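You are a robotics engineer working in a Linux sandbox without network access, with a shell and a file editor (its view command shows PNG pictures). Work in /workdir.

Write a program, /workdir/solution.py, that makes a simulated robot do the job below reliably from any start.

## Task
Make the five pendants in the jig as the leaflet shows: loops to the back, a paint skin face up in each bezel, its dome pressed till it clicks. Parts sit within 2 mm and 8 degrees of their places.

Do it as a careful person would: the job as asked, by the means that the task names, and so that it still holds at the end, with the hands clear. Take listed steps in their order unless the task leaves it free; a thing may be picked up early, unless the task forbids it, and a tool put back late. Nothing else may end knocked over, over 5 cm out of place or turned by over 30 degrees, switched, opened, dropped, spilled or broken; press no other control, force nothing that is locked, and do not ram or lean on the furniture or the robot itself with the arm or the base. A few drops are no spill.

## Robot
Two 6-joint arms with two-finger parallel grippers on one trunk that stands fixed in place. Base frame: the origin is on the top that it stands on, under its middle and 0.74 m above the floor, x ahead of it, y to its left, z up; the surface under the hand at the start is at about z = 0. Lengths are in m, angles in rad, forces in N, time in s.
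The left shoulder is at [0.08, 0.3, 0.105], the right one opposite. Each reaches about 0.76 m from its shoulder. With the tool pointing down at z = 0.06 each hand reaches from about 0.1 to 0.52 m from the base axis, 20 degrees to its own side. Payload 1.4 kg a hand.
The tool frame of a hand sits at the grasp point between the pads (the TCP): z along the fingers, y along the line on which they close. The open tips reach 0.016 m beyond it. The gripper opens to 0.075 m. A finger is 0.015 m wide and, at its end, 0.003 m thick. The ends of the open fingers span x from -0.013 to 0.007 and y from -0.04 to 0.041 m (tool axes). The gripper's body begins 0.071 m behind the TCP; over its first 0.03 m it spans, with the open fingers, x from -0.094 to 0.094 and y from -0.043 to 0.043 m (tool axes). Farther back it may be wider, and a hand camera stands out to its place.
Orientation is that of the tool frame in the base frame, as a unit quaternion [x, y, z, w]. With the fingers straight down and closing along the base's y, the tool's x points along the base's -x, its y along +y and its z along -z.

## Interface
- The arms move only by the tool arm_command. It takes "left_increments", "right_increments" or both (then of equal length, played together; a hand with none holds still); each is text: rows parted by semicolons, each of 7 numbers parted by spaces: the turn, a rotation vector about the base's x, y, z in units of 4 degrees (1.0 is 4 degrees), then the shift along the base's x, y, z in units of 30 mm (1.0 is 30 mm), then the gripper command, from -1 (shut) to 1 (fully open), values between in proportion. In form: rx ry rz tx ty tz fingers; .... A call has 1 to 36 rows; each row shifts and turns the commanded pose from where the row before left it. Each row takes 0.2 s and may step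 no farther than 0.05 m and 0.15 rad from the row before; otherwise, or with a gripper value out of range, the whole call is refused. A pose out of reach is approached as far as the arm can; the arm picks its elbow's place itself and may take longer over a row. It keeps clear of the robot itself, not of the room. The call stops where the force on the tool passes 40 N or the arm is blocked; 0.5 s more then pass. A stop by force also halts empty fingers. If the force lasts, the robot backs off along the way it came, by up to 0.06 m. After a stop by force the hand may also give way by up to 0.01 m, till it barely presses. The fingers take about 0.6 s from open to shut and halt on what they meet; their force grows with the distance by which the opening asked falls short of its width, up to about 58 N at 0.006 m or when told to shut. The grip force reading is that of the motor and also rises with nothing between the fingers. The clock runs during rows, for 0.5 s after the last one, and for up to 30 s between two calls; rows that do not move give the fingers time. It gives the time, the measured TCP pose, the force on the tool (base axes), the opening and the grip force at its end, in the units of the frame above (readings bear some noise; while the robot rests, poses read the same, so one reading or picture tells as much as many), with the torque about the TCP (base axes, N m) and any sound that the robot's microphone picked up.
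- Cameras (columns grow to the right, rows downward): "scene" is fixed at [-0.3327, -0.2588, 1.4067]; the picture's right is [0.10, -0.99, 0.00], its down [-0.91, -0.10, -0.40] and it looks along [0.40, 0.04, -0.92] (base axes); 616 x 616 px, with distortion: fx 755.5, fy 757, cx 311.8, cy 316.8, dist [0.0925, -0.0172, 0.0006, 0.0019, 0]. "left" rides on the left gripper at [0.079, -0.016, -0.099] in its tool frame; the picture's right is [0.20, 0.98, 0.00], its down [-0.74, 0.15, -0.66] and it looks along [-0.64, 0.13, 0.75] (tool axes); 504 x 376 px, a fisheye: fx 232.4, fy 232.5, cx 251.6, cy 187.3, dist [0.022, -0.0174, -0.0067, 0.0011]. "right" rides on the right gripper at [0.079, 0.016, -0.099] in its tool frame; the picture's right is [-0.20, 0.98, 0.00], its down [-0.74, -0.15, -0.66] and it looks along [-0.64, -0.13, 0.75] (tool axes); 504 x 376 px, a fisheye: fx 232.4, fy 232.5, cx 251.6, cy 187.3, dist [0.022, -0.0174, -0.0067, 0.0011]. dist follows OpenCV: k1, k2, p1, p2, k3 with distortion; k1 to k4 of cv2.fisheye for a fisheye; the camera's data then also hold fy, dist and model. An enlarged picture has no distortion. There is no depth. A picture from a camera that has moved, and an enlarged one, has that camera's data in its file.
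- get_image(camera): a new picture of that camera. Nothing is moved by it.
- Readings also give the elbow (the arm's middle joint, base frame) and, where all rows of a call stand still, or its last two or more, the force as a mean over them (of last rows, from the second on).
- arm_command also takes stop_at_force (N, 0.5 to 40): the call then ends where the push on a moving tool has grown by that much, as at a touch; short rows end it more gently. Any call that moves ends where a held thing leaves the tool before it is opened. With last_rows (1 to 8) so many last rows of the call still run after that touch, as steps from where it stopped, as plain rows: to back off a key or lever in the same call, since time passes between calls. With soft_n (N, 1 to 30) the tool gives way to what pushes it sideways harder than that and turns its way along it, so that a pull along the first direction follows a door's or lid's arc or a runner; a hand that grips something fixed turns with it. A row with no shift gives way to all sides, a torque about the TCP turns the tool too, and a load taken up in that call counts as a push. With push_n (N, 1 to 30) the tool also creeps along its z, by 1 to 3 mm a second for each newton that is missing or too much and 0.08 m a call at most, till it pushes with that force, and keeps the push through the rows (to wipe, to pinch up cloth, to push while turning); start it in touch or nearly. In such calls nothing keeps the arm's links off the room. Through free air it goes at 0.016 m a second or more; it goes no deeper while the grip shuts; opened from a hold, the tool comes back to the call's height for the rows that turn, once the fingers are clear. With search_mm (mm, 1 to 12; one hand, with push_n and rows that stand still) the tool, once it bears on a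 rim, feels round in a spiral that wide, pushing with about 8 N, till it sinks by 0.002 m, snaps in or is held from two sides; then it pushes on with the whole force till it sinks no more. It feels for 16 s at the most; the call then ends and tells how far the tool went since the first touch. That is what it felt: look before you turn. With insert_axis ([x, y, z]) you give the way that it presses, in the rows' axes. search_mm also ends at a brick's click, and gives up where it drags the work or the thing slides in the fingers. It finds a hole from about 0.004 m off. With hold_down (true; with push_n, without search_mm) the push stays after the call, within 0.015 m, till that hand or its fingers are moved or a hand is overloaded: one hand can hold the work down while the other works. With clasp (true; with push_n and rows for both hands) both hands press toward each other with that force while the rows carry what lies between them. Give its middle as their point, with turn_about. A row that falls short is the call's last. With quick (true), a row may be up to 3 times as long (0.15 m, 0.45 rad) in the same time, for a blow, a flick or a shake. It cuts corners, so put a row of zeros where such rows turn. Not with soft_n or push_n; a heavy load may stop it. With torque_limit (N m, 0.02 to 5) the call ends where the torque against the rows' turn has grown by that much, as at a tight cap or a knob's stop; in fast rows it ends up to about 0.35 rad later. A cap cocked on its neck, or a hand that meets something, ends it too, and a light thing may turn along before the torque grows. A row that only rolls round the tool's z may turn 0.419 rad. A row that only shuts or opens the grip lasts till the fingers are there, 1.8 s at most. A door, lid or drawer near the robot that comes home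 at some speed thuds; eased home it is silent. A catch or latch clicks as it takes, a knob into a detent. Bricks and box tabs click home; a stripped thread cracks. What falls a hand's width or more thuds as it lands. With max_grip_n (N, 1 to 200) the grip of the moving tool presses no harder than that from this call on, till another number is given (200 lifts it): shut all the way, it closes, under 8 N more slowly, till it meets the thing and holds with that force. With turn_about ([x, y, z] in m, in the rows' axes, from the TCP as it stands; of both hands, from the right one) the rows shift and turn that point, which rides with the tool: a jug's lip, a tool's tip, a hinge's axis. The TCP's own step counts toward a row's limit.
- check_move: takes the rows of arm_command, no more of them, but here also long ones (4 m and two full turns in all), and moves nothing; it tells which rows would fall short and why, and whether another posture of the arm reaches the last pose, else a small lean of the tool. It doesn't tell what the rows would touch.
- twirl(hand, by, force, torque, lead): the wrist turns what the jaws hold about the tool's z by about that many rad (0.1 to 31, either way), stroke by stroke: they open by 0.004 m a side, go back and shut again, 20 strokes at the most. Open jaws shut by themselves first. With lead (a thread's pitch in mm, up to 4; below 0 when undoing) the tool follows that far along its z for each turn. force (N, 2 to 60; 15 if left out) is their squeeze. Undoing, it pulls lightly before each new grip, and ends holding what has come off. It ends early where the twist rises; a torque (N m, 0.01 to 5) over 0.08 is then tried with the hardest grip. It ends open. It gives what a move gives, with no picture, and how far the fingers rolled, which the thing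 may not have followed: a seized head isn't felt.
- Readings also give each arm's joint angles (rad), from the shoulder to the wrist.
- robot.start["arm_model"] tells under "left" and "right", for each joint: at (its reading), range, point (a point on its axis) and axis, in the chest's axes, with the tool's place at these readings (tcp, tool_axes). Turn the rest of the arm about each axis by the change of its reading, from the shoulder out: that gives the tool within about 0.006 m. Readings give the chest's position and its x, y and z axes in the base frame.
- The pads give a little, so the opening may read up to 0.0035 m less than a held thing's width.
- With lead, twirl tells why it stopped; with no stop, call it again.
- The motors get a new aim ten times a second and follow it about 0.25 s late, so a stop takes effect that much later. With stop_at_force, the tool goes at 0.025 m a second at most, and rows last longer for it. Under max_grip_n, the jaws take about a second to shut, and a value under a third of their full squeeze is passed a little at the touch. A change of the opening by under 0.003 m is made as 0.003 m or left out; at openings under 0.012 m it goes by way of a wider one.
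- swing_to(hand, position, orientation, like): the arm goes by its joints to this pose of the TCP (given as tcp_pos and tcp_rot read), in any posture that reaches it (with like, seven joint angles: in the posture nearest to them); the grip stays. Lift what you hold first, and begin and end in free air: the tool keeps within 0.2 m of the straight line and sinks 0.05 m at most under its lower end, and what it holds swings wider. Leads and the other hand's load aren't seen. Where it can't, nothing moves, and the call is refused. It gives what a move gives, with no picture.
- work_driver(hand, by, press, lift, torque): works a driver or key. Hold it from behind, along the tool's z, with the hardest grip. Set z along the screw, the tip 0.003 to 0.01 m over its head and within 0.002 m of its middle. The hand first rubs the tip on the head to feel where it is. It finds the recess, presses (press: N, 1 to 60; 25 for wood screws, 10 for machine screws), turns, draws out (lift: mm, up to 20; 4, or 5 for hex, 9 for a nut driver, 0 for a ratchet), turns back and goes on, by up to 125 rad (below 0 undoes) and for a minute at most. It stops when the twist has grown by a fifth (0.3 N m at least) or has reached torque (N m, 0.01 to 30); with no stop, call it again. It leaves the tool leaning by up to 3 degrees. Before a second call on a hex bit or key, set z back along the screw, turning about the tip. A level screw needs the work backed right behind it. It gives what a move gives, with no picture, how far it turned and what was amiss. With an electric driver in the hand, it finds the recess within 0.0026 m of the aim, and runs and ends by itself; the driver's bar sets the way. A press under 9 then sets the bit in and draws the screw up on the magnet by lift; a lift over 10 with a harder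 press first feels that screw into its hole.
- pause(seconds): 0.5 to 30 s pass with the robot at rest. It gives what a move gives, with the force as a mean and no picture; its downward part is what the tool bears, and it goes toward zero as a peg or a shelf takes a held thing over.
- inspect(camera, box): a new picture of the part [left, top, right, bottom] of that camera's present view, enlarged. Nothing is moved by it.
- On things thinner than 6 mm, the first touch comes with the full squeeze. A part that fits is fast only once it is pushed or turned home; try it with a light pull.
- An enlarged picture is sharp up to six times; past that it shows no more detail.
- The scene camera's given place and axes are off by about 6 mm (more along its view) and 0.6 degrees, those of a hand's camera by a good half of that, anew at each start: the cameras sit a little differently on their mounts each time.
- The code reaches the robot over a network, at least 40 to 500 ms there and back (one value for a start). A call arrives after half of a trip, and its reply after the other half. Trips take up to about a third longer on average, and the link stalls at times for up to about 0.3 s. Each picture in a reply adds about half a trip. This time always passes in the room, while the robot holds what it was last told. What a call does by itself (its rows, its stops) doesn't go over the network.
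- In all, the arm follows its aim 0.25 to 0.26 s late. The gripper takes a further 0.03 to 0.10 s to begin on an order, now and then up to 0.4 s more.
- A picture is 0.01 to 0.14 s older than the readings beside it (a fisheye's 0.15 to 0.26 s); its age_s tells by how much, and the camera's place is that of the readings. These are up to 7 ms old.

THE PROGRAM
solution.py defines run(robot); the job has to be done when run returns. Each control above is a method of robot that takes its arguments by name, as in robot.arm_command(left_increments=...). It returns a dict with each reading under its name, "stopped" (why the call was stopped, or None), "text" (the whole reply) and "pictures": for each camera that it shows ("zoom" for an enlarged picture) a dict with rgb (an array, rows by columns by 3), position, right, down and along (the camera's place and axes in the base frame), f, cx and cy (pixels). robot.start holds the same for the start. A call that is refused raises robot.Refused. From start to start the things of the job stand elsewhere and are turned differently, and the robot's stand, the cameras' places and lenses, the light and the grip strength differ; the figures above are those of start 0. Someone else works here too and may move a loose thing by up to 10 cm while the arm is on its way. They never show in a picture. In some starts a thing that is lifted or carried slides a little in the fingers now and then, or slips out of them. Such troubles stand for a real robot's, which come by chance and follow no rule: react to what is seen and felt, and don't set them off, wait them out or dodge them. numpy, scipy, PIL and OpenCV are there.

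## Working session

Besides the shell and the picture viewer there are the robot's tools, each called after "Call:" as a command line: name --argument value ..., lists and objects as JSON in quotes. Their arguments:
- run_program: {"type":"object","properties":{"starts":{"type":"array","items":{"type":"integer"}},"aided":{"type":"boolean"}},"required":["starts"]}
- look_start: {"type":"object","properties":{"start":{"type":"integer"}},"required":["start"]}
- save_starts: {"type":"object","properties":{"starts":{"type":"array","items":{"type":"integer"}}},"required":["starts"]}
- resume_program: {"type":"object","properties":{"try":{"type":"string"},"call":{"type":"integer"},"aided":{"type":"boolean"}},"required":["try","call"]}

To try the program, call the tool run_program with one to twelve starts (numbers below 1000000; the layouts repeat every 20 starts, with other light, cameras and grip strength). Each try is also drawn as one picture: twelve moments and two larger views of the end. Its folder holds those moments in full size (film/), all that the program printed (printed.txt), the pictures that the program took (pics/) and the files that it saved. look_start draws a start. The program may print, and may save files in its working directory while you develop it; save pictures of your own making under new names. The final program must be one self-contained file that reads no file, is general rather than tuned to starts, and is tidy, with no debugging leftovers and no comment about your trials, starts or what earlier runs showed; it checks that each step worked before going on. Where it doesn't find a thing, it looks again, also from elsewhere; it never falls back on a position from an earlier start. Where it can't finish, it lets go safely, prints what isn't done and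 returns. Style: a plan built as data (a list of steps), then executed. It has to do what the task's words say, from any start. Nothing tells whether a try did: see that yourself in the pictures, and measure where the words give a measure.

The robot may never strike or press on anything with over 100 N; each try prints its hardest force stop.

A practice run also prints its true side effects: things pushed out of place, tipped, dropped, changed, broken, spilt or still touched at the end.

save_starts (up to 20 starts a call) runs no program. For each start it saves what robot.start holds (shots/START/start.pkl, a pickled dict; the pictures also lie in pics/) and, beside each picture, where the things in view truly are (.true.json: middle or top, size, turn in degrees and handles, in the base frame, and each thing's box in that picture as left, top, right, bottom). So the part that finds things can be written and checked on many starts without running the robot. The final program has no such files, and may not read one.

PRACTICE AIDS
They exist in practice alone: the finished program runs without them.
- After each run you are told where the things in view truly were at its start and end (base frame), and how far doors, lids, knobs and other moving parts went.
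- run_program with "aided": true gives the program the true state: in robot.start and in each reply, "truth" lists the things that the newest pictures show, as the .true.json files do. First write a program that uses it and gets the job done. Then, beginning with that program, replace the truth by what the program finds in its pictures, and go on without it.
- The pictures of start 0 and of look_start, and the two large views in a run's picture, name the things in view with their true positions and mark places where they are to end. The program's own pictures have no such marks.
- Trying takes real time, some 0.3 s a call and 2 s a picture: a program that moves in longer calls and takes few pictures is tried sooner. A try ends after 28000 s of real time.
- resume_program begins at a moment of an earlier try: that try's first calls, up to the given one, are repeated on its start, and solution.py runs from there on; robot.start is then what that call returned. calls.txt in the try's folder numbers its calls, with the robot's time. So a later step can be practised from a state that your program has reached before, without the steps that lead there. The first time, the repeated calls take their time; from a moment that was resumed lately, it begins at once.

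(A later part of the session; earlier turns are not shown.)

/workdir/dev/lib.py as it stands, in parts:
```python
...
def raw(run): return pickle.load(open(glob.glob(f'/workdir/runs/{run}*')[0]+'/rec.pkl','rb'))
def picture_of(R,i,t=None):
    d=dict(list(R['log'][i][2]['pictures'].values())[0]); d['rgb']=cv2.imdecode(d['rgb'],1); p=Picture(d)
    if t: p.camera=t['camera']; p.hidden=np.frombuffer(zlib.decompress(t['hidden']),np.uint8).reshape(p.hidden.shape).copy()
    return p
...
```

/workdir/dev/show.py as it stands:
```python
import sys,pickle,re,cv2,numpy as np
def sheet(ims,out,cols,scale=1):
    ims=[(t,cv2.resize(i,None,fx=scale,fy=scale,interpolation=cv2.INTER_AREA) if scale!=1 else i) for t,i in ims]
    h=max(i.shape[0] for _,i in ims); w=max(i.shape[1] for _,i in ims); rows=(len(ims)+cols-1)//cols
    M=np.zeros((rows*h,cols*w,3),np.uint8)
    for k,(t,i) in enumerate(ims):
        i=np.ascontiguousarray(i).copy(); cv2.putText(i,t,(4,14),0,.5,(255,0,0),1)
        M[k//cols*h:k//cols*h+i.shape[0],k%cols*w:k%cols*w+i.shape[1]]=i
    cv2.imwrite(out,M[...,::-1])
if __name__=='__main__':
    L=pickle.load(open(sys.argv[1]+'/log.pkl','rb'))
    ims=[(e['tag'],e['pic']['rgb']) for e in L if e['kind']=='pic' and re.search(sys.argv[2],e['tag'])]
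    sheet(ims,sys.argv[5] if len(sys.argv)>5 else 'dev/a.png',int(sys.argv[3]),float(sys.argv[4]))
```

Call:
run_program --starts '[41,44,45,46,47,49,50,55,56,57]'

```text
start 41: the program ran to its end; ended at 885 s after 463 calls; force stops 0; side effects: none; picture: runs/041_start41/film.png
truly, at the start (base frame, m): round bezel middle [0.193, -0.127, 0.02], turned -61.0 degrees; round paint skin middle [0.242, -0.449, 0.016], turned -124.0 degrees; oval bezel middle [0.118, 0.068, 0.02], turned -75.0 degrees; oval paint skin middle [0.208, 0.028, 0.016], turned -74.0 degrees; round bezel middle [0.262, -0.101, 0.02], turned -65.0 degrees; round paint skin middle [0.183, 0.094, 0.016], turned -69.0 degrees; square bezel middle [0.168, -0.062, 0.02], turned -62.0 degrees; square paint skin middle [0.214, -0.513, 0.016], turned -109.0 degrees; square bezel middle [0.143, 0.002, 0.02], turned -81.0 degrees; square paint skin middle [0.234, -0.037, 0.016], turned -59.0 degrees; round glass dome middle [0.146, -0.483, 0.021], turned -122.0 degrees; oval glass dome middle [0.185, -0.577, 0.021], turned -118.0 degrees; round glass dome middle [0.089, -0.611, 0.021], turned -114.0 degrees; square glass dome middle [0.174, -0.419, 0.021], turned -110.0 degrees; square glass dome middle [0.118, -0.547, 0.021], turned -106.0 degrees; leaflet middle [0.502, -0.167, 0.133], turned -90.0 degrees
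truly, at the end (base frame, m): round bezel middle [0.235, -0.216, 0.021], turned -90.0 degrees; round paint skin middle [0.231, -0.217, 0.019], turned -125.0 degrees; oval bezel middle [0.235, -0.28, 0.021], turned -91.0 degrees; oval paint skin middle [0.231, -0.28, 0.019], turned -93.0 degrees; round bezel middle [0.235, -0.344, 0.021], turned -90.0 degrees; round paint skin middle [0.23, -0.344, 0.019], turned -84.0 degrees; square bezel middle [0.297, -0.246, 0.021], turned -90.0 degrees; square paint skin middle [0.292, -0.246, 0.019], turned -91.0 degrees; square bezel middle [0.297, -0.314, 0.021], turned -92.0 degrees; square paint skin middle [0.292, -0.314, 0.019], turned -91.0 degrees; round glass dome middle [0.23, -0.344, 0.027], turned -122.0 degrees; oval glass dome middle [0.231, -0.28, 0.027], turned -91.0 degrees; round glass dome middle [0.231, -0.216, 0.027], turned -115.0 degrees; square glass dome middle [0.293, -0.314, 0.027], turned 179.0 degrees; square glass dome middle [0.293, -0.246, 0.027], turned -90.0 degrees; leaflet middle [0.502, -0.167, 0.133], turned -90.0 degrees

start 44: the program ran to its end; ended at 831 s after 452 calls; force stops 0; side effects: none; picture: runs/041_start44/film.png
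truly, at the start (base frame, m): round bezel middle [0.173, -0.118, 0.02], turned -87.0 degrees; round paint skin middle [0.287, -0.5, 0.016], turned -126.0 degrees; oval bezel middle [0.193, 0.09, 0.02], turned -101.0 degrees; oval paint skin middle [0.256, 0.014, 0.016], turned -100.0 degrees; round bezel middle [0.247, -0.126, 0.02], turned -91.0 degrees; round paint skin middle [0.263, 0.084, 0.016], turned -95.0 degrees; square bezel middle [0.18, -0.049, 0.02], turned -88.0 degrees; square paint skin middle [0.257, -0.563, 0.016], turned -111.0 degrees; square bezel middle [0.186, 0.02, 0.02], turned -107.0 degrees; square paint skin middle [0.25, -0.056, 0.016], turned -85.0 degrees; round glass dome middle [0.19, -0.531, 0.021], turned -124.0 degrees; oval glass dome middle [0.227, -0.626, 0.021], turned -120.0 degrees; round glass dome middle [0.13, -0.658, 0.021], turned -116.0 degrees; square glass dome middle [0.22, -0.468, 0.021], turned -112.0 degrees; square glass dome middle [0.16, -0.595, 0.021], turned -108.0 degrees; leaflet middle [0.523, -0.254, 0.133], turned -85.0 degrees
truly, at the end (base frame, m): round bezel middle [0.234, -0.216, 0.021], turned -91.0 degrees; round paint skin middle [0.23, -0.216, 0.019], turned -126.0 degrees; oval bezel middle [0.235, -0.28, 0.021], turned -89.0 degrees; oval paint skin middle [0.23, -0.28, 0.019], turned -87.0 degrees; round bezel middle [0.234, -0.344, 0.021], turned -91.0 degrees; round paint skin middle [0.23, -0.344, 0.019], turned -141.0 degrees; square bezel middle [0.297, -0.246, 0.021], turned -90.0 degrees; square paint skin middle [0.293, -0.246, 0.019], turned -89.0 degrees; square bezel middle [0.297, -0.314, 0.021], turned -91.0 degrees; square paint skin middle [0.293, -0.314, 0.019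], turned -91.0 degrees; round glass dome middle [0.23, -0.344, 0.027], turned -124.0 degrees; oval glass dome middle [0.23, -0.28, 0.027], turned -89.0 degrees; round glass dome middle [0.23, -0.216, 0.027], turned -115.0 degrees; square glass dome middle [0.292, -0.246, 0.027], turned -89.0 degrees; square glass dome middle [0.293, -0.314, 0.027], turned -92.0 degrees; leaflet middle [0.523, -0.254, 0.133], turned -85.0 degrees

start 45: the program ran to its end; ended at 1176 s after 642 calls; force stops 0; side effects: none; picture: runs/041_start45/film.png
truly, at the start (base frame, m): round bezel middle [0.236, -0.011, 0.02], turned -57.0 degrees; round paint skin middle [0.332, -0.378, 0.016], turned -122.0 degrees; oval bezel middle [0.147, 0.178, 0.02], turned -71.0 degrees; oval paint skin middle [0.24, 0.145, 0.016], turned -70.0 degrees; round bezel middle [0.303, 0.02, 0.02], turned -61.0 degrees; round paint skin middle [0.21, 0.208, 0.016], turned -65.0 degrees; square bezel middle [0.206, 0.052, 0.02], turned -58.0 degrees; square paint skin middle [0.306, -0.443, 0.016], turned -107.0 degrees; square bezel middle [0.177, 0.114, 0.02], turned -77.0 degrees; square paint skin middle [0.27, 0.081, 0.016], turned -55.0 degrees; round glass dome middle [0.237, -0.415, 0.021], turned -120.0 degrees; oval glass dome middle [0.28, -0.508, 0.021], turned -116.0 degrees; round glass dome middle [0.185, -0.545, 0.021], turned -112.0 degrees; square glass dome middle [0.263, -0.35, 0.021], turned -108.0 degrees; square glass dome middle [0.211, -0.48, 0.021], turned -104.0 degrees; dome board middle [0.258, -0.461, 0.008], turned -112.0 degrees
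truly, at the end (base frame, m): round bezel middle [0.235, -0.116, 0.021], turned -90.0 degrees; round paint skin middle [0.332, -0.378, 0.016], turned -122.0 degrees; oval bezel middle [0.235, -0.18, 0.021], turned -91.0 degrees; oval paint skin middle [0.23, -0.18, 0.019], turned -92.0 degrees; round bezel middle [0.235, -0.244, 0.021], turned -90.0 degrees; round paint skin middle [0.231, -0.244, 0.019], turned -63.0 degrees; square bezel middle [0.297, -0.146, 0.021], turned -90.0 degrees; square paint skin middle [0.292, -0.146, 0.019], turned -89.0 degrees; square bezel middle [0.297, -0.214, 0.021], turned -90.0 degrees; square paint skin middle [0.293, -0.214, 0.019], turned -91.0 degrees; round glass dome middle [0.237, -0.415, 0.021], turned -120.0 degrees; oval glass dome middle [0.23, -0.18, 0.027], turned -91.0 degrees; round glass dome middle [0.23, -0.244, 0.027], turned -113.0 degrees; square glass dome middle [0.292, -0.146, 0.027], turned -90.0 degrees; square glass dome middle [0.293, -0.214, 0.027], turned -90.0 degrees; dome board middle [0.258, -0.461, 0.008], turned -112.0 degrees
To seat the pink round skin: the pink round skin is nowhere to be seen.
To seat the pink round skin: the pink round skin is nowhere to be seen.
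To seat the pink round skin: the pink round skin is nowhere to be seen.
To seat the pink round skin: the pink round skin is nowhere to be seen.
To seat the pink round skin: the pink round skin is nowhere to be seen.
To seat the pink round skin: the pink round skin is nowhere to be seen.
To seat the pink round skin: the pink round skin is nowhere to be seen.
To seat the pink round skin: the pink round skin is nowhere to be seen.
Not done: seat the pink round skin.
Not done: seat the clear round dome.
Not done: press the clear round dome.
Not done: check the gold round bezel.

start 46: the program ran to its end; ended at 872 s after 452 calls; force stops 0; side effects: none; picture: runs/041_start46/film.png
truly, at the start (base frame, m): round bezel middle [0.138, -0.082, 0.02], turned -82.0 degrees; round paint skin middle [0.295, -0.461, 0.016], turned -120.0 degrees; oval bezel middle [0.139, 0.127, 0.02], turned -96.0 degrees; oval paint skin middle [0.209, 0.057, 0.016], turned -95.0 degrees; round bezel middle [0.212, -0.083, 0.02], turned -86.0 degrees; round paint skin middle [0.209, 0.127, 0.016], turned -90.0 degrees; square bezel middle [0.138, -0.012, 0.02], turned -83.0 degrees; square paint skin middle [0.271, -0.527, 0.016], turned -105.0 degrees; square bezel middle [0.139, 0.056, 0.02], turned -102.0 degrees; square paint skin middle [0.208, -0.013, 0.016], turned -80.0 degrees; round glass dome middle [0.202, -0.502, 0.021], turned -118.0 degrees; oval glass dome middle [0.248, -0.593, 0.021], turned -114.0 degrees; round glass dome middle [0.154, -0.634, 0.021], turned -110.0 degrees; square glass dome middle [0.225, -0.436, 0.021], turned -106.0 degrees; square glass dome middle [0.178, -0.568, 0.021], turned -102.0 degrees; leaflet middle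 [0.501, -0.333, 0.133], turned -85.0 degrees
truly, at the end (base frame, m): round bezel middle [0.235, -0.216, 0.021], turned -91.0 degrees; round paint skin middle [0.231, -0.216, 0.019], turned -120.0 degrees; oval bezel middle [0.235, -0.28, 0.021], turned -88.0 degrees; oval paint skin middle [0.23, -0.28, 0.019], turned 94.0 degrees; round bezel middle [0.235, -0.344, 0.021], turned -91.0 degrees; round paint skin middle [0.231, -0.344, 0.019], turned -122.0 degrees; square bezel middle [0.297, -0.246, 0.021], turned -91.0 degrees; square paint skin middle [0.292, -0.246, 0.019], turned -91.0 degrees; square bezel middle [0.297, -0.314, 0.021], turned -89.0 degrees; square paint skin middle [0.293, -0.314, 0.019], turned -89.0 degrees; round glass dome middle [0.231, -0.216, 0.027], turned -116.0 degrees; oval glass dome middle [0.23, -0.28, 0.027], turned -87.0 degrees; round glass dome middle [0.231, -0.344, 0.027], turned -110.0 degrees; square glass dome middle [0.293, -0.246, 0.027], turned -91.0 degrees; square glass dome middle [0.293, -0.314, 0.027], turned -90.0 degrees; leaflet middle [0.501, -0.333, 0.133], turned -85.0 degrees

start 47: the program ran to its end; ended at 908 s after 448 calls; force stops 0; side effects: none; picture: runs/041_start47/film.png
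truly, at the start (base frame, m): round bezel middle [0.193, -0.091, 0.02], turned -68.0 degrees; round paint skin middle [0.277, -0.469, 0.016], turned -116.0 degrees; oval bezel middle [0.143, 0.112, 0.02], turned -82.0 degrees; oval paint skin middle [0.227, 0.061, 0.016], turned -81.0 degrees; round bezel middle [0.265, -0.073, 0.02], turned -72.0 degrees; round paint skin middle [0.21, 0.129, 0.016], turned -76.0 degrees; square bezel middle [0.176, -0.023, 0.02], turned -69.0 degrees; square paint skin middle [0.258, -0.536, 0.016], turned -101.0 degrees; square bezel middle [0.16, 0.044, 0.02], turned -88.0 degrees; square paint skin middle [0.244, -0.006, 0.016], turned -66.0 degrees; round glass dome middle [0.187, -0.516, 0.021], turned -114.0 degrees; oval glass dome middle [0.239, -0.604, 0.021], turned -110.0 degrees; round glass dome middle [0.149, -0.651, 0.021], turned -106.0 degrees; square glass dome middle [0.206, -0.449, 0.021], turned -102.0 degrees; square glass dome middle [0.168, -0.583, 0.021], turned -98.0 degrees; leaflet middle [0.492, -0.397, 0.133], turned -94.0 degrees
truly, at the end (base frame, m): round bezel middle [0.235, -0.216, 0.021], turned -92.0 degrees; round paint skin middle [0.23, -0.216, 0.019], turned -118.0 degrees; oval bezel middle [0.235, -0.28, 0.021], turned -90.0 degrees; oval paint skin middle [0.23, -0.281, 0.019], turned -92.0 degrees; round bezel middle [0.235, -0.344, 0.021], turned -91.0 degrees; round paint skin middle [0.231, -0.344, 0.019], turned -167.0 degrees; square bezel middle [0.297, -0.246, 0.021], turned -90.0 degrees; square paint skin middle [0.292, -0.246, 0.019], turned -90.0 degrees; square bezel middle [0.297, -0.314, 0.021], turned -90.0 degrees; square paint skin middle [0.292, -0.314,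 0.019], turned -91.0 degrees; round glass dome middle [0.231, -0.216, 0.027], turned -115.0 degrees; oval glass dome middle [0.231, -0.28, 0.027], turned -90.0 degrees; round glass dome middle [0.231, -0.344, 0.027], turned -106.0 degrees; square glass dome middle [0.293, -0.246, 0.027], turned -90.0 degrees; square glass dome middle [0.293, -0.314, 0.027], turned -90.0 degrees; leaflet middle [0.492, -0.397, 0.133], turned -94.0 degrees

start 49: the program ran to its end; ended at 1114 s after 600 calls; force stops 0; side effects: none; picture: runs/041_start49/film.png
truly, at the start (base frame, m): round bezel middle [0.234, -0.094, 0.02], turned -63.0 degrees; round paint skin middle [0.225, -0.457, 0.016], turned -104.0 degrees; oval bezel middle [0.167, 0.104, 0.02], turned -77.0 degrees; oval paint skin middle [0.255, 0.061, 0.016], turned -76.0 degrees; round bezel middle [0.304, -0.07, 0.02], turned -67.0 degrees; round paint skin middle [0.233, 0.127, 0.016], turned -71.0 degrees; square bezel middle [0.211, -0.028, 0.02], turned -64.0 degrees; square paint skin middle [0.22, -0.527, 0.016], turned -89.0 degrees; square bezel middle [0.189, 0.037, 0.02], turned -83.0 degrees; square paint skin middle [0.278, -0.006, 0.016], turned -61.0 degrees; round glass dome middle [0.146, -0.521, 0.021], turned -102.0 degrees; oval glass dome middle [0.214, -0.596, 0.021], turned -98.0 degrees; round glass dome middle [0.135, -0.661, 0.021], turned -94.0 degrees; square glass dome middle [0.151, -0.451, 0.021], turned -90.0 degrees; square glass dome middle [0.141, -0.591, 0.021], turned -86.0 degrees; leaflet middle [0.5, -0.312, 0.133], turned -96.0 degrees
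truly, at the end (base frame, m): round bezel middle [0.235, -0.216, 0.021], turned -90.0 degrees; round paint skin middle [0.225, -0.457, 0.016], turned -104.0 degrees; oval bezel middle [0.235, -0.28, 0.021], turned -89.0 degrees; oval paint skin middle [0.23, -0.28, 0.019], turned -89.0 degrees; round bezel middle [0.235, -0.344, 0.021], turned -88.0 degrees; round paint skin middle [0.231, -0.344, 0.019], turned -157.0 degrees; square bezel middle [0.297, -0.246, 0.021], turned -90.0 degrees; square paint skin middle [0.292, -0.246, 0.019], turned -91.0 degrees; square bezel middle [0.297, -0.314, 0.021], turned -90.0 degrees; square paint skin middle [0.293, -0.314, 0.019], turned -90.0 degrees; round glass dome middle [0.23, -0.344, 0.027], turned -100.0 degrees; oval glass dome middle [0.23, -0.28, 0.027], turned -89.0 degrees; round glass dome middle [0.135, -0.661, 0.021], turned -94.0 degrees; square glass dome middle [0.293, -0.314, 0.027], turned -90.0 degrees; square glass dome middle [0.292, -0.246, 0.027], turned -90.0 degrees; leaflet middle [0.5, -0.312, 0.133], turned -96.0 degrees
To seat the pink round skin: the pink round skin is nowhere to be seen.
To seat the pink round skin: the pink round skin is nowhere to be seen.
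To seat the pink round skin: the pink round skin is nowhere to be seen.
To seat the pink round skin: the pink round skin is nowhere to be seen.
To seat the pink round skin: the pink round skin is nowhere to be seen.
To seat the pink round skin: the pink round skin is nowhere to be seen.
To seat the pink round skin: the pink round skin is nowhere to be seen.
To seat the pink round skin: the pink round skin is nowhere to be seen.
Not done: seat the pink round skin.
Not done: seat the clear round dome.
Not done: press the clear round dome.
Not done: check the gold round bezel.

start 50: the program ran to its end; ended at 1061 s after 532 calls; force stops 0; side effects: none; picture: runs/041_start50/film.png
truly, at the start (base frame, m): round bezel middle [0.149, -0.006, 0.02], turned -92.0 degrees; round paint skin middle [0.284, -0.375, 0.016], turned -88.0 degrees; oval bezel middle [0.184, 0.2, 0.02], turned -106.0 degrees; oval paint skin middle [0.242, 0.12, 0.016], turned -105.0 degrees; round bezel middle [0.222, -0.019, 0.02], turned -96.0 degrees; round paint skin middle [0.253, 0.189, 0.016], turned -100.0 degrees; square bezel middle [0.161, 0.063, 0.02], turned -93.0 degrees; square paint skin middle [0.298, -0.444, 0.016], turned -73.0 degrees; square bezel middle [0.173, 0.131, 0.02], turned -112.0 degrees; square paint skin middle [0.23, 0.051, 0.016], turned -90.0 degrees; round glass dome middle [0.226, -0.459, 0.021], turned -86.0 degrees; oval glass dome middle [0.312, -0.512, 0.021], turned -82.0 degrees; round glass dome middle [0.254, -0.596, 0.021], turned -78.0 degrees; square glass dome middle [0.211, -0.39, 0.021], turned -74.0 degrees; square glass dome middle [0.24, -0.527, 0.021], turned -70.0 degrees; dome board middle [0.269,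 -0.486, 0.008], turned -78.0 degrees
truly, at the end (base frame, m): round bezel middle [0.235, -0.116, 0.021], turned -90.0 degrees; round paint skin middle [0.23, -0.116, 0.019], turned -92.0 degrees; oval bezel middle [0.235, -0.18, 0.021], turned -89.0 degrees; oval paint skin middle [0.231, -0.18, 0.019], turned -90.0 degrees; round bezel middle [0.235, -0.244, 0.021], turned -89.0 degrees; round paint skin middle [0.23, -0.244, 0.019], turned -99.0 degrees; square bezel middle [0.297, -0.146, 0.021], turned -90.0 degrees; square paint skin middle [0.292, -0.146, 0.019], turned -91.0 degrees; square bezel middle [0.297, -0.214, 0.021], turned -90.0 degrees; square paint skin middle [0.292, -0.214, 0.019], turned -90.0 degrees; round glass dome middle [0.23, -0.244, 0.027], turned -90.0 degrees; oval glass dome middle [0.231, -0.18, 0.027], turned -88.0 degrees; round glass dome middle [0.23, -0.116, 0.027], turned -81.0 degrees; square glass dome middle [0.293, -0.214, 0.027], turned -90.0 degrees; square glass dome middle [0.293, -0.146, 0.027], turned -93.0 degrees; dome board middle [0.269, -0.486, 0.008], turned -78.0 degrees

start 55: the program ran to its end; ended at 1009 s after 627 calls; force stops 0; side effects: none; picture: runs/041_start55/film.png
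truly, at the start (base frame, m): round bezel middle [0.178, 0.129, 0.02], turned -84.0 degrees; round paint skin middle [0.266, -0.259, 0.016], turned -109.0 degrees; oval bezel middle [0.185, 0.338, 0.02], turned -98.0 degrees; oval paint skin middle [0.253, 0.266, 0.016], turned -97.0 degrees; round bezel middle [0.252, 0.126, 0.02], turned -88.0 degrees; round paint skin middle [0.255, 0.336, 0.016], turned -92.0 degrees; square bezel middle [0.18, 0.199, 0.02], turned -85.0 degrees; square paint skin middle [0.255, -0.328, 0.016], turned -94.0 degrees; square bezel middle [0.183, 0.268, 0.02], turned -104.0 degrees; square paint skin middle [0.25, 0.196, 0.016], turned -82.0 degrees; round glass dome middle [0.182, -0.317, 0.021], turned -107.0 degrees; oval glass dome middle [0.244, -0.397, 0.021], turned -103.0 degrees; round glass dome middle [0.16, -0.455, 0.021], turned -99.0 degrees; square glass dome middle [0.171, -0.386, 0.021], turned -91.0 degrees; bezel board middle [0.214, 0.233, 0.008], turned -92.0 degrees; dome board middle [0.213, -0.357, 0.008], turned -99.0 degrees
truly, at the end (base frame, m): round bezel middle [0.234, -0.016, 0.021], turned -90.0 degrees; round paint skin middle [0.23, -0.016, 0.019], turned -109.0 degrees; oval bezel middle [0.235, -0.08, 0.021], turned -90.0 degrees; oval paint skin middle [0.231, -0.079, 0.019], turned -89.0 degrees; round bezel middle [0.235, -0.144, 0.021], turned -89.0 degrees; round paint skin middle [0.231, -0.144, 0.019], turned -46.0 degrees; square bezel middle [0.297, -0.046, 0.021], turned -90.0 degrees; square paint skin middle [0.292, -0.046, 0.019], turned -90.0 degrees; square bezel middle [0.297, -0.114, 0.021], turned -89.0 degrees; square paint skin middle [0.292, -0.114, 0.019], turned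 -178.0 degrees; round glass dome middle [0.23, -0.144, 0.027], turned -62.0 degrees; oval glass dome middle [0.231, -0.08, 0.027], turned -90.0 degrees; round glass dome middle [0.23, -0.016, 0.027], turned -99.0 degrees; square glass dome middle [0.293, -0.114, 0.027], turned -90.0 degrees; square glass dome middle [0.293, -0.046, 0.027], turned 0.0 degrees; dome board middle [0.213, -0.357, 0.008], turned -99.0 degrees
To seat the gold square bezel: the left hand does not settle where it should.

start 56: the program ran to its end; ended at 1071 s after 508 calls; force stops 0; side effects: none; picture: runs/041_start56/film.png
truly, at the start (base frame, m): round bezel middle [0.188, -0.093, 0.02], turned -69.0 degrees; round paint skin middle [0.285, -0.478, 0.016], turned -124.0 degrees; oval bezel middle [0.143, 0.111, 0.02], turned -83.0 degrees; oval paint skin middle [0.226, 0.059, 0.016], turned -82.0 degrees; round bezel middle [0.261, -0.077, 0.02], turned -73.0 degrees; round paint skin middle [0.211, 0.127, 0.016], turned -77.0 degrees; square bezel middle [0.173, -0.024, 0.02], turned -70.0 degrees; square paint skin middle [0.256, -0.542, 0.016], turned -109.0 degrees; square bezel middle [0.158, 0.043, 0.02], turned -89.0 degrees; square paint skin middle [0.241, -0.01, 0.016], turned -67.0 degrees; round glass dome middle [0.189, -0.511, 0.021], turned -122.0 degrees; oval glass dome middle [0.228, -0.605, 0.021], turned -118.0 degrees; round glass dome middle [0.131, -0.639, 0.021], turned -114.0 degrees; square glass dome middle [0.218, -0.447, 0.021], turned -110.0 degrees; square glass dome middle [0.16, -0.575, 0.021], turned -106.0 degrees; dome board middle [0.208, -0.558, 0.008], turned -114.0 degrees
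truly, at the end (base frame, m): round bezel middle [0.235, -0.216, 0.021], turned -90.0 degrees; round paint skin middle [0.23, -0.216, 0.019], turned -123.0 degrees; oval bezel middle [0.234, -0.28, 0.021], turned -90.0 degrees; oval paint skin middle [0.231, -0.28, 0.019], turned -91.0 degrees; round bezel middle [0.235, -0.344, 0.021], turned -90.0 degrees; round paint skin middle [0.231, -0.344, 0.019], turned -108.0 degrees; square bezel middle [0.297, -0.246, 0.021], turned -90.0 degrees; square paint skin middle [0.293, -0.246, 0.019], turned 1.0 degrees; square bezel middle [0.297, -0.314, 0.021], turned -90.0 degrees; square paint skin middle [0.292, -0.314, 0.019], turned -180.0 degrees; round glass dome middle [0.23, -0.216, 0.027], turned -124.0 degrees; oval glass dome middle [0.23, -0.28, 0.027], turned -90.0 degrees; round glass dome middle [0.231, -0.344, 0.027], turned -115.0 degrees; square glass dome middle [0.293, -0.246, 0.027], turned -90.0 degrees; square glass dome middle [0.292, -0.314, 0.027], turned -90.0 degrees; leaflet middle [0.469, -0.242, 0.133], turned -98.0 degrees
To seat the blue round skin: the silver round bezel cannot be made out in its nest.

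start 57: the program ran to its end; ended at 1390 s after 839 calls; force stops 0; side effects: none; picture: runs/041_start57/film.png
truly, at the start (base frame, m): round bezel middle [0.26, 0.088, 0.02], turned -81.0 degrees; round paint skin middle [0.231, -0.274, 0.016], turned -101.0 degrees; oval bezel middle [0.259, 0.297, 0.02], turned -95.0 degrees; oval paint skin middle [0.329, 0.228, 0.016], turned -94.0 degrees; round bezel middle [0.335, 0.089, 0.02], turned -85.0 degrees; round paint skin middle [0.329, 0.298, 0.016], turned -89.0 degrees; square bezel middle [0.26, 0.158, 0.02], turned -82.0 degrees; square paint skin middle [0.229, -0.344, 0.016], turned -86.0 degrees; square bezel middle [0.259, 0.227, 0.02], turned -101.0 degrees; square paint skin middle [0.33, 0.158, 0.016], turned -79.0 degrees; oval glass dome middle [0.228, -0.414, 0.021], turned -95.0 degrees; round glass dome middle [0.152, -0.482, 0.021], turned -91.0 degrees; square glass dome middle [0.157, -0.272, 0.021], turned -87.0 degrees; square glass dome middle [0.154, -0.412, 0.021], turned -83.0 degrees; leaflet middle [0.517, -0.176, 0.133], turned -95.0 degrees; bezel board middle [0.292, 0.193, 0.008], turned -89.0 degrees
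truly, at the end (base frame, m): round bezel middle [0.234, -0.016, 0.021], turned -89.0 degrees; round paint skin middle [0.23, -0.016, 0.019], turned -101.0 degrees; oval bezel middle [0.234, -0.08, 0.021], turned -90.0 degrees; oval paint skin middle [0.23, -0.08, 0.019], turned -91.0 degrees; round bezel middle [0.235, -0.144, 0.021], turned -90.0 degrees; round paint skin middle [0.231, -0.144, 0.019], turned -44.0 degrees; square bezel middle [0.297, -0.046, 0.021], turned -90.0 degrees; square paint skin middle [0.292, -0.046, 0.019], turned -92.0 degrees; square bezel middle [0.297, -0.114, 0.021], turned -90.0 degrees; square paint skin middle [0.293, -0.114, 0.019], turned 179.0 degrees; round glass dome middle [0.231, -0.144, 0.027], turned -39.0 degrees; oval glass dome middle [0.23, -0.08, 0.027], turned -89.0 degrees; round glass dome middle [0.23, -0.016, 0.027], turned -91.0 degrees; square glass dome middle [0.293, -0.046, 0.027], turned -91.0 degrees; square glass dome middle [0.293, -0.114, 0.027], turned -90.0 degrees; bezel board middle [0.292, 0.193, 0.008], turned -89.0 degrees
```

```bash
cd /workdir; mkdir -p keep/041 && cp src/*.py keep/041/; head -c 2500 runs/041_start45/trace.txt; echo; grep -n "pink" runs/041_start45/trace.txt | head -20; grep -n "pink" runs/041_start49/trace.txt | head; cat dev/lib.py; cat dev/v.py
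```

```text
8    noticed blue round skin [198. 209.  15.] -90 notice_parts
8    noticed purple square skin [258.  82.  15.] -55 notice_parts
8    noticed green oval skin [228. 145.  15.] -69 notice_parts
8    noticed copper oval bezel [131. 177.  15.] -70 notice_parts
8    noticed gold square bezel [162. 114.  15.] -76 notice_parts
8    noticed gold round bezel [222. -13.  15.] -56 notice_parts
8    noticed silver square bezel [192.  51.  15.] -57 notice_parts
8    noticed silver round bezel [288.  19.  15.] -60 notice_parts
9    noticed orange square skin [ 296. -442.   15.] -107 notice_parts
9    noticed clear square dome [ 253. -350.   15.] -109 notice_parts
9    noticed clear round dome [ 228. -415.   15.] -90 notice_parts
9    noticed clear square dome [ 330. -379.   15.] -102 notice_parts
9 == look_over [ 228. -530.]
13    fit BOARD 1.00/132 x1 [ -2.3  -0.1  -0.3 | -11.70  -1.77   2.90] register
14    noticed clear oval dome [ 282. -502.   15.] -115 notice_parts
14    noticed clear round dome [ 186. -539.   15.] -90 notice_parts
14 choose gold round bezel right turn 0 lean 0 spare 7.0 tips 4.5 cost 0.0 spin 0 seat
14 == approach gold round bezel
16 lower r [221.6 -12.7  46. ] [  0.7   0.8  -0.4 |  -2.40  -0.24   6.56] lag [-2 19  1 -3  7 -8]
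17    fit BOARD 0.93/138 x39 [ -0.4   0.8  -0.6 |  13.44  10.33   1.39] register
18    locate ro-bezel True 0.93/232 x1 [  0.3  -0.1  -0.3 |   0.06   0.53  -1.81] sight tilt 0 z 13.2
18 == pick gold round bezel 
19 lower r [236.6 -20.6  26.3] [ -0.5  -0.2  -0.0 |   0.20   0.65   0.71] lag [ -1  14   9 -10   7  -8]
20    locate ro-bezel True 0.95/230 x1 [ -0.1   0.0  -0.2 |  -0.74  -0.92  -0.10] sight tilt 0 z 13.1
20 within [ -0.3  -0.2   0.2 |   0.94   1.57   0.81] True
21 lower r [235.5 -20.5  17.6] [ -0.1  -0.1   0.3 |   0.45   0.38  -1.36] lag [ -1  12  10 -10   6  -5]
22    locate ro-bezel True 0.90/232 x1 [  0.0   0.0   0.0 |   0.05   0.58  -0.25] sight tilt 0 z 12.8
22 within [ -0.1  -0.2   0.3 |   0.40  -0.20  -1.10] False
23 lower r [236.  -20.2  17.3] [ -0.1  -0.1   0.1 |  -0.49   0.15   0.41] lag [ -2  10  12 -12   6  -5]
24    locate ro-bezel True 0.92/232 x1 [  0.0   0.0   0.1 |  -0.33  -0.32   0.10] sight tilt 0 z 12.9
24 within [ -0.1  -0.1  -0.0 |  -0.17   0.47   0.31] True
25 play {'max_grip_n': 15} w 40.2 F [0.4, -0.3, 2.7] z 16.0  
27    locate ro-bezel True 0.83/206 x1 [ -1.1  -0.4  -0.1 |  -0.17  -0.31   0.55] pick tilt 3 z 31.5
27 == put gold round bezel
29 lower r [ 219.6 -114.7   43.3] [  0.0  -0.3  -
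471:400 PRINT To seat the pink round skin: the pink round skin is nowhere to be seen.
532:477 PRINT To seat the pink round skin: the pink round skin is nowhere to be seen.
533:478 PRINT To seat the pink round skin: the pink round skin is nowhere to be seen.
541:483 PRINT To seat the pink round skin: the pink round skin is nowhere to be seen.
542:484 PRINT To seat the pink round skin: the pink round skin is nowhere to be seen.
543:485 PRINT To seat the pink round skin: the pink round skin is nowhere to be seen.
551:489 PRINT To seat the pink round skin: the pink round skin is nowhere to be seen.
552:490 PRINT To seat the pink round skin: the pink round skin is nowhere to be seen.
553:491 PRINT To seat the pink round skin: the pink round skin is nowhere to be seen.
610:533    noticed pink round skin [ 329. -375.   15.] -90 notice_parts
760:641 PRINT Not done: seat the pink round skin.
433:341 PRINT To seat the pink round skin: the pink round skin is nowhere to be seen.
494:418 PRINT To seat the pink round skin: the pink round skin is nowhere to be seen.
495:419 PRINT To seat the pink round skin: the pink round skin is nowhere to be seen.
503:425 PRINT To seat the pink round skin: the pink round skin is nowhere to be seen.
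504:426 PRINT To seat the pink round skin: the pink round skin is nowhere to be seen.
505:427 PRINT To seat the pink round skin: the pink round skin is nowhere to be seen.
513:432 PRINT To seat the pink round skin: the pink round skin is nowhere to be seen.
514:433 PRINT To seat the pink round skin: the pink round skin is nowhere to be seen.
515:434 PRINT To seat the pink round skin: the pink round skin is nowhere to be seen.
530:446    noticed pink round skin [ 234. -442.   15.] -90 notice_parts
import sys,glob,pickle,json,time,os; sys.path.insert(0,'/workdir/dev')
for _f in sorted(glob.glob('/workdir/src/*.py')): exec(compile(open(_f).read(),_f,'exec'))
from show import sheet
def draw(p,items,k=1,mask=True):
    im=p.rgb.copy()
    if mask: im[p.hidden>0]=im[p.hidden>0]*[.8,.8,1]+[0,0,30]
    im=cv2.resize(np.clip(im,0,255).astype(np.uint8),None,fx=k,fy=k,interpolation=cv2.INTER_CUBIC)
    for n,(m,T) in enumerate(items):
        for u in seen_edges(p,m,T)[1]: cv2.circle(im,tuple(((u+.5)*k).astype(int).tolist()),0 if k<2 else 1,[(0,255,255),(255,0,0),(0,255,0),(255,0,255)][n%4],-1)
    return im
def six(T): d=untwist(T); return '[%5.1f %5.1f %5.1f | %6.2f %6.2f %6.2f]'%(*(d[:3]/DEG),*(d[3:]/MM))
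def load(run):
    run=glob.glob(f'/workdir/runs/{run}*')[0] if not os.path.isdir(run) else run
    R=pickle.load(open(run+'/rec.pkl','rb'))
    for n,k,r in R['log']:
        if isinstance(r,dict):
            for p in r['pictures'].values(): p['rgb']=cv2.imdecode(p['rgb'],1)
    return R
def pics(R): return [(i,k['camera'],list(r['pictures'].values())[0]) for i,(n,k,r) in enumerate(R['log']) if isinstance(r,dict) and r['pictures']]
import zlib
def raw(run): return pickle.load(open(glob.glob(f'/workdir/runs/{run}*')[0]+'/rec.pkl','rb'))
def picture_of(R,i,t=None):
    d=dict(list(R['log'][i][2]['pictures'].values())[0]); d['rgb']=cv2.imdecode(d['rgb'],1); p=Picture(d)
    if t: p.camera=t['camera']; p.hidden=np.frombuffer(zlib.decompress(t['hidden']),np.uint8).reshape(p.hidden.shape).copy()
    return p
def fits(run): return pickle.load(open(f'/workdir/runs/{run}/fits.pkl','rb'))
SH={'ro':ROUND,'ov':OVAL,'sq':SQUARE}
"""v.py RUN i,j,.. [cols scale]: pictures of these calls with the best fits saved by replay.py"""
from lib import *
run=sys.argv[1]; idx=[int(x) for x in sys.argv[2].split(',')]; cols=int(sys.argv[3]) if sys.argv[3:] else 4; scale=float(sys.argv[4]) if sys.argv[4:] else .75
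R=pickle.load(open(glob.glob(f'/workdir/runs/{run}*')[0]+'/rec.pkl','rb')); TR=fits(run) if os.path.exists(f'/workdir/runs/{run}/fits.pkl') else []
S={'ro':ROUND,'ov':OVAL,'sq':SQUARE}; ims=[]
for i in idx:
    while R['log'][i][0]!='inspect': i+=1
    d=dict(list(R['log'][i][2]['pictures'].values())[0]); d['rgb']=cv2.imdecode(d['rgb'],1); p=Picture(d); im=d['rgb'].copy(); best={}
    for t in TR:
        if t['i']==i and t['name'][2]=='-' and t['support']>best.get(t['name'],{'support':0})['support']+.04: best[t['name']]=t
    for t in TR:
        if t['i']==i and t.get('chosen'): best[t['name']]=t
    for n,t in enumerate(best.values()):
        p.camera=t['camera']; p.hidden=np.frombuffer(zlib.decompress(t['hidden']),np.uint8).reshape(p.hidden.shape)
        if 'raw' not in sys.argv:
          for u in seen_edges(p,part_model(t['name'][3:].strip('^'),S[t['name'][:2]],t['name'][-1]=='^'),t['pose'])[1]: cv2.circle(im,tuple((u+.5).astype(int).tolist()),1,[(0,255,255),(255,0,0),(0,255,0)][n%3],-1)
    ims.append((str(i),im))
sheet(ims,'/workdir/dev/a.png',cols,scale)
```

```bash
cd /workdir/dev; head -16 ../runs/041_start49/trace.txt; OMP_NUM_THREADS=1 python3 w.py 041_start45:8,13 2 1 2>&1 | tail -3; cat w.py
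```

```text
4    noticed clear oval dome [ 216. -602.   15.] -100 notice_parts
4    noticed clear round dome [ 136. -667.   15.] -90 notice_parts
4    noticed clear square dome [ 142. -596.   15.] -84 notice_parts
4    noticed clear square dome [ 226. -452.    6.] -90 notice_parts
5    noticed purple square skin [278. -11.  15.] -61 notice_parts
5    noticed blue round skin [233. 122.  15.] -90 notice_parts
5    noticed green oval skin [256.  55.  15.] -76 notice_parts
5    noticed copper oval bezel [163.  98.  15.] -77 notice_parts
5    noticed gold round bezel [ 231. -101.   15.] -62 notice_parts
5    noticed gold square bezel [186.  32.  15.] -83 notice_parts
5    noticed silver round bezel [301. -77.  15.] -66 notice_parts
5    noticed silver square bezel [208. -34.  15.] -64 notice_parts
5 == look_over [ 186. -489.]
9    fit BOARD 0.99/189 x1 [ -2.5   4.2  -5.0 | -24.42   1.09  -3.19] register
10    noticed orange square skin [ 229. -511.   15.] -90 notice_parts
10    noticed clear round dome [ 155. -506.   15.] -90 notice_parts
"""w.py RUN:i,j .. cols scale: chosen fits; green = agreeing points, red = not"""
from lib import *
ims=[]; args=[a for a in sys.argv[1:] if ':' in a]; rest=[a for a in sys.argv[1:] if ':' not in a]
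for a in args:
    run,idx=a.split(':'); R=raw(run); TR=fits(run)
    for i in map(int,idx.split(',')):
        T=[t for t in TR if t['i']==i and t['name'][2]=='-']; p=picture_of(R,i); im=cv2.resize(p.rgb.astype(np.uint8),None,fx=2,fy=2,interpolation=cv2.INTER_CUBIC); best={}
        for t in T:
            if t['name'] not in best or t.get('chosen'): best[t['name']]=t
        allp=[]
        for t in best.values():
            p=picture_of(R,i,t); pts,px,n,s=seen_edges(p,part_model(t['name'][3:].strip('^'),SH[t['name'][:2]],t['name'][-1]=='^'),t['pose'])
            if not len(px): continue
            fin=max(.5,.08*MM/p.pixel_size(t['pose'][:3,3])); o,st=edge_steps(p,px,n,s,2.5*fin+2); ok=((abs(o)<2.5*fin)&(st>np.maximum(.4*st[:,:1],p.faint))).any(1); allp.append(px)
            for u,k in zip(px,ok): cv2.circle(im,tuple(((u+.5)*2).astype(int).tolist()),1,(0,255,0) if k else (255,0,0),-1)
        if allp:
            a=np.vstack(allp)*2; c=(a.min(0)+a.max(0))/2; h=int(np.ptp(a,axis=0).max()*.65); im=cv2.getRectSubPix(im,(2*h,2*h),tuple(c.tolist()))
        ims.append((f'{run[-7:]} {i}',cv2.resize(im,(600,600),interpolation=cv2.INTER_AREA if im.shape[0]>600 else cv2.INTER_CUBIC)))
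sheet(ims,'/workdir/dev/a.png',int(rest[0]),float(rest[1]))
```

```bash
cd /workdir/dev; cat > e2.py <<'EOF'
from lib import *
ims=[]
for run,idx in (('041_start45',(8,13)),('041_start49',(3,9))):
    R=raw(run)
    for i in idx:
        while R['log'][i][0]!='inspect': i+=1
        ims.append((f'{run} {i}',picture_of(R,i).rgb.astype(np.uint8)))
sheet(ims,'/workdir/dev/a.png',2,1)
EOF
OMP_NUM_THREADS=1 python3 e2.py && echo ok
```

```text
ok
```

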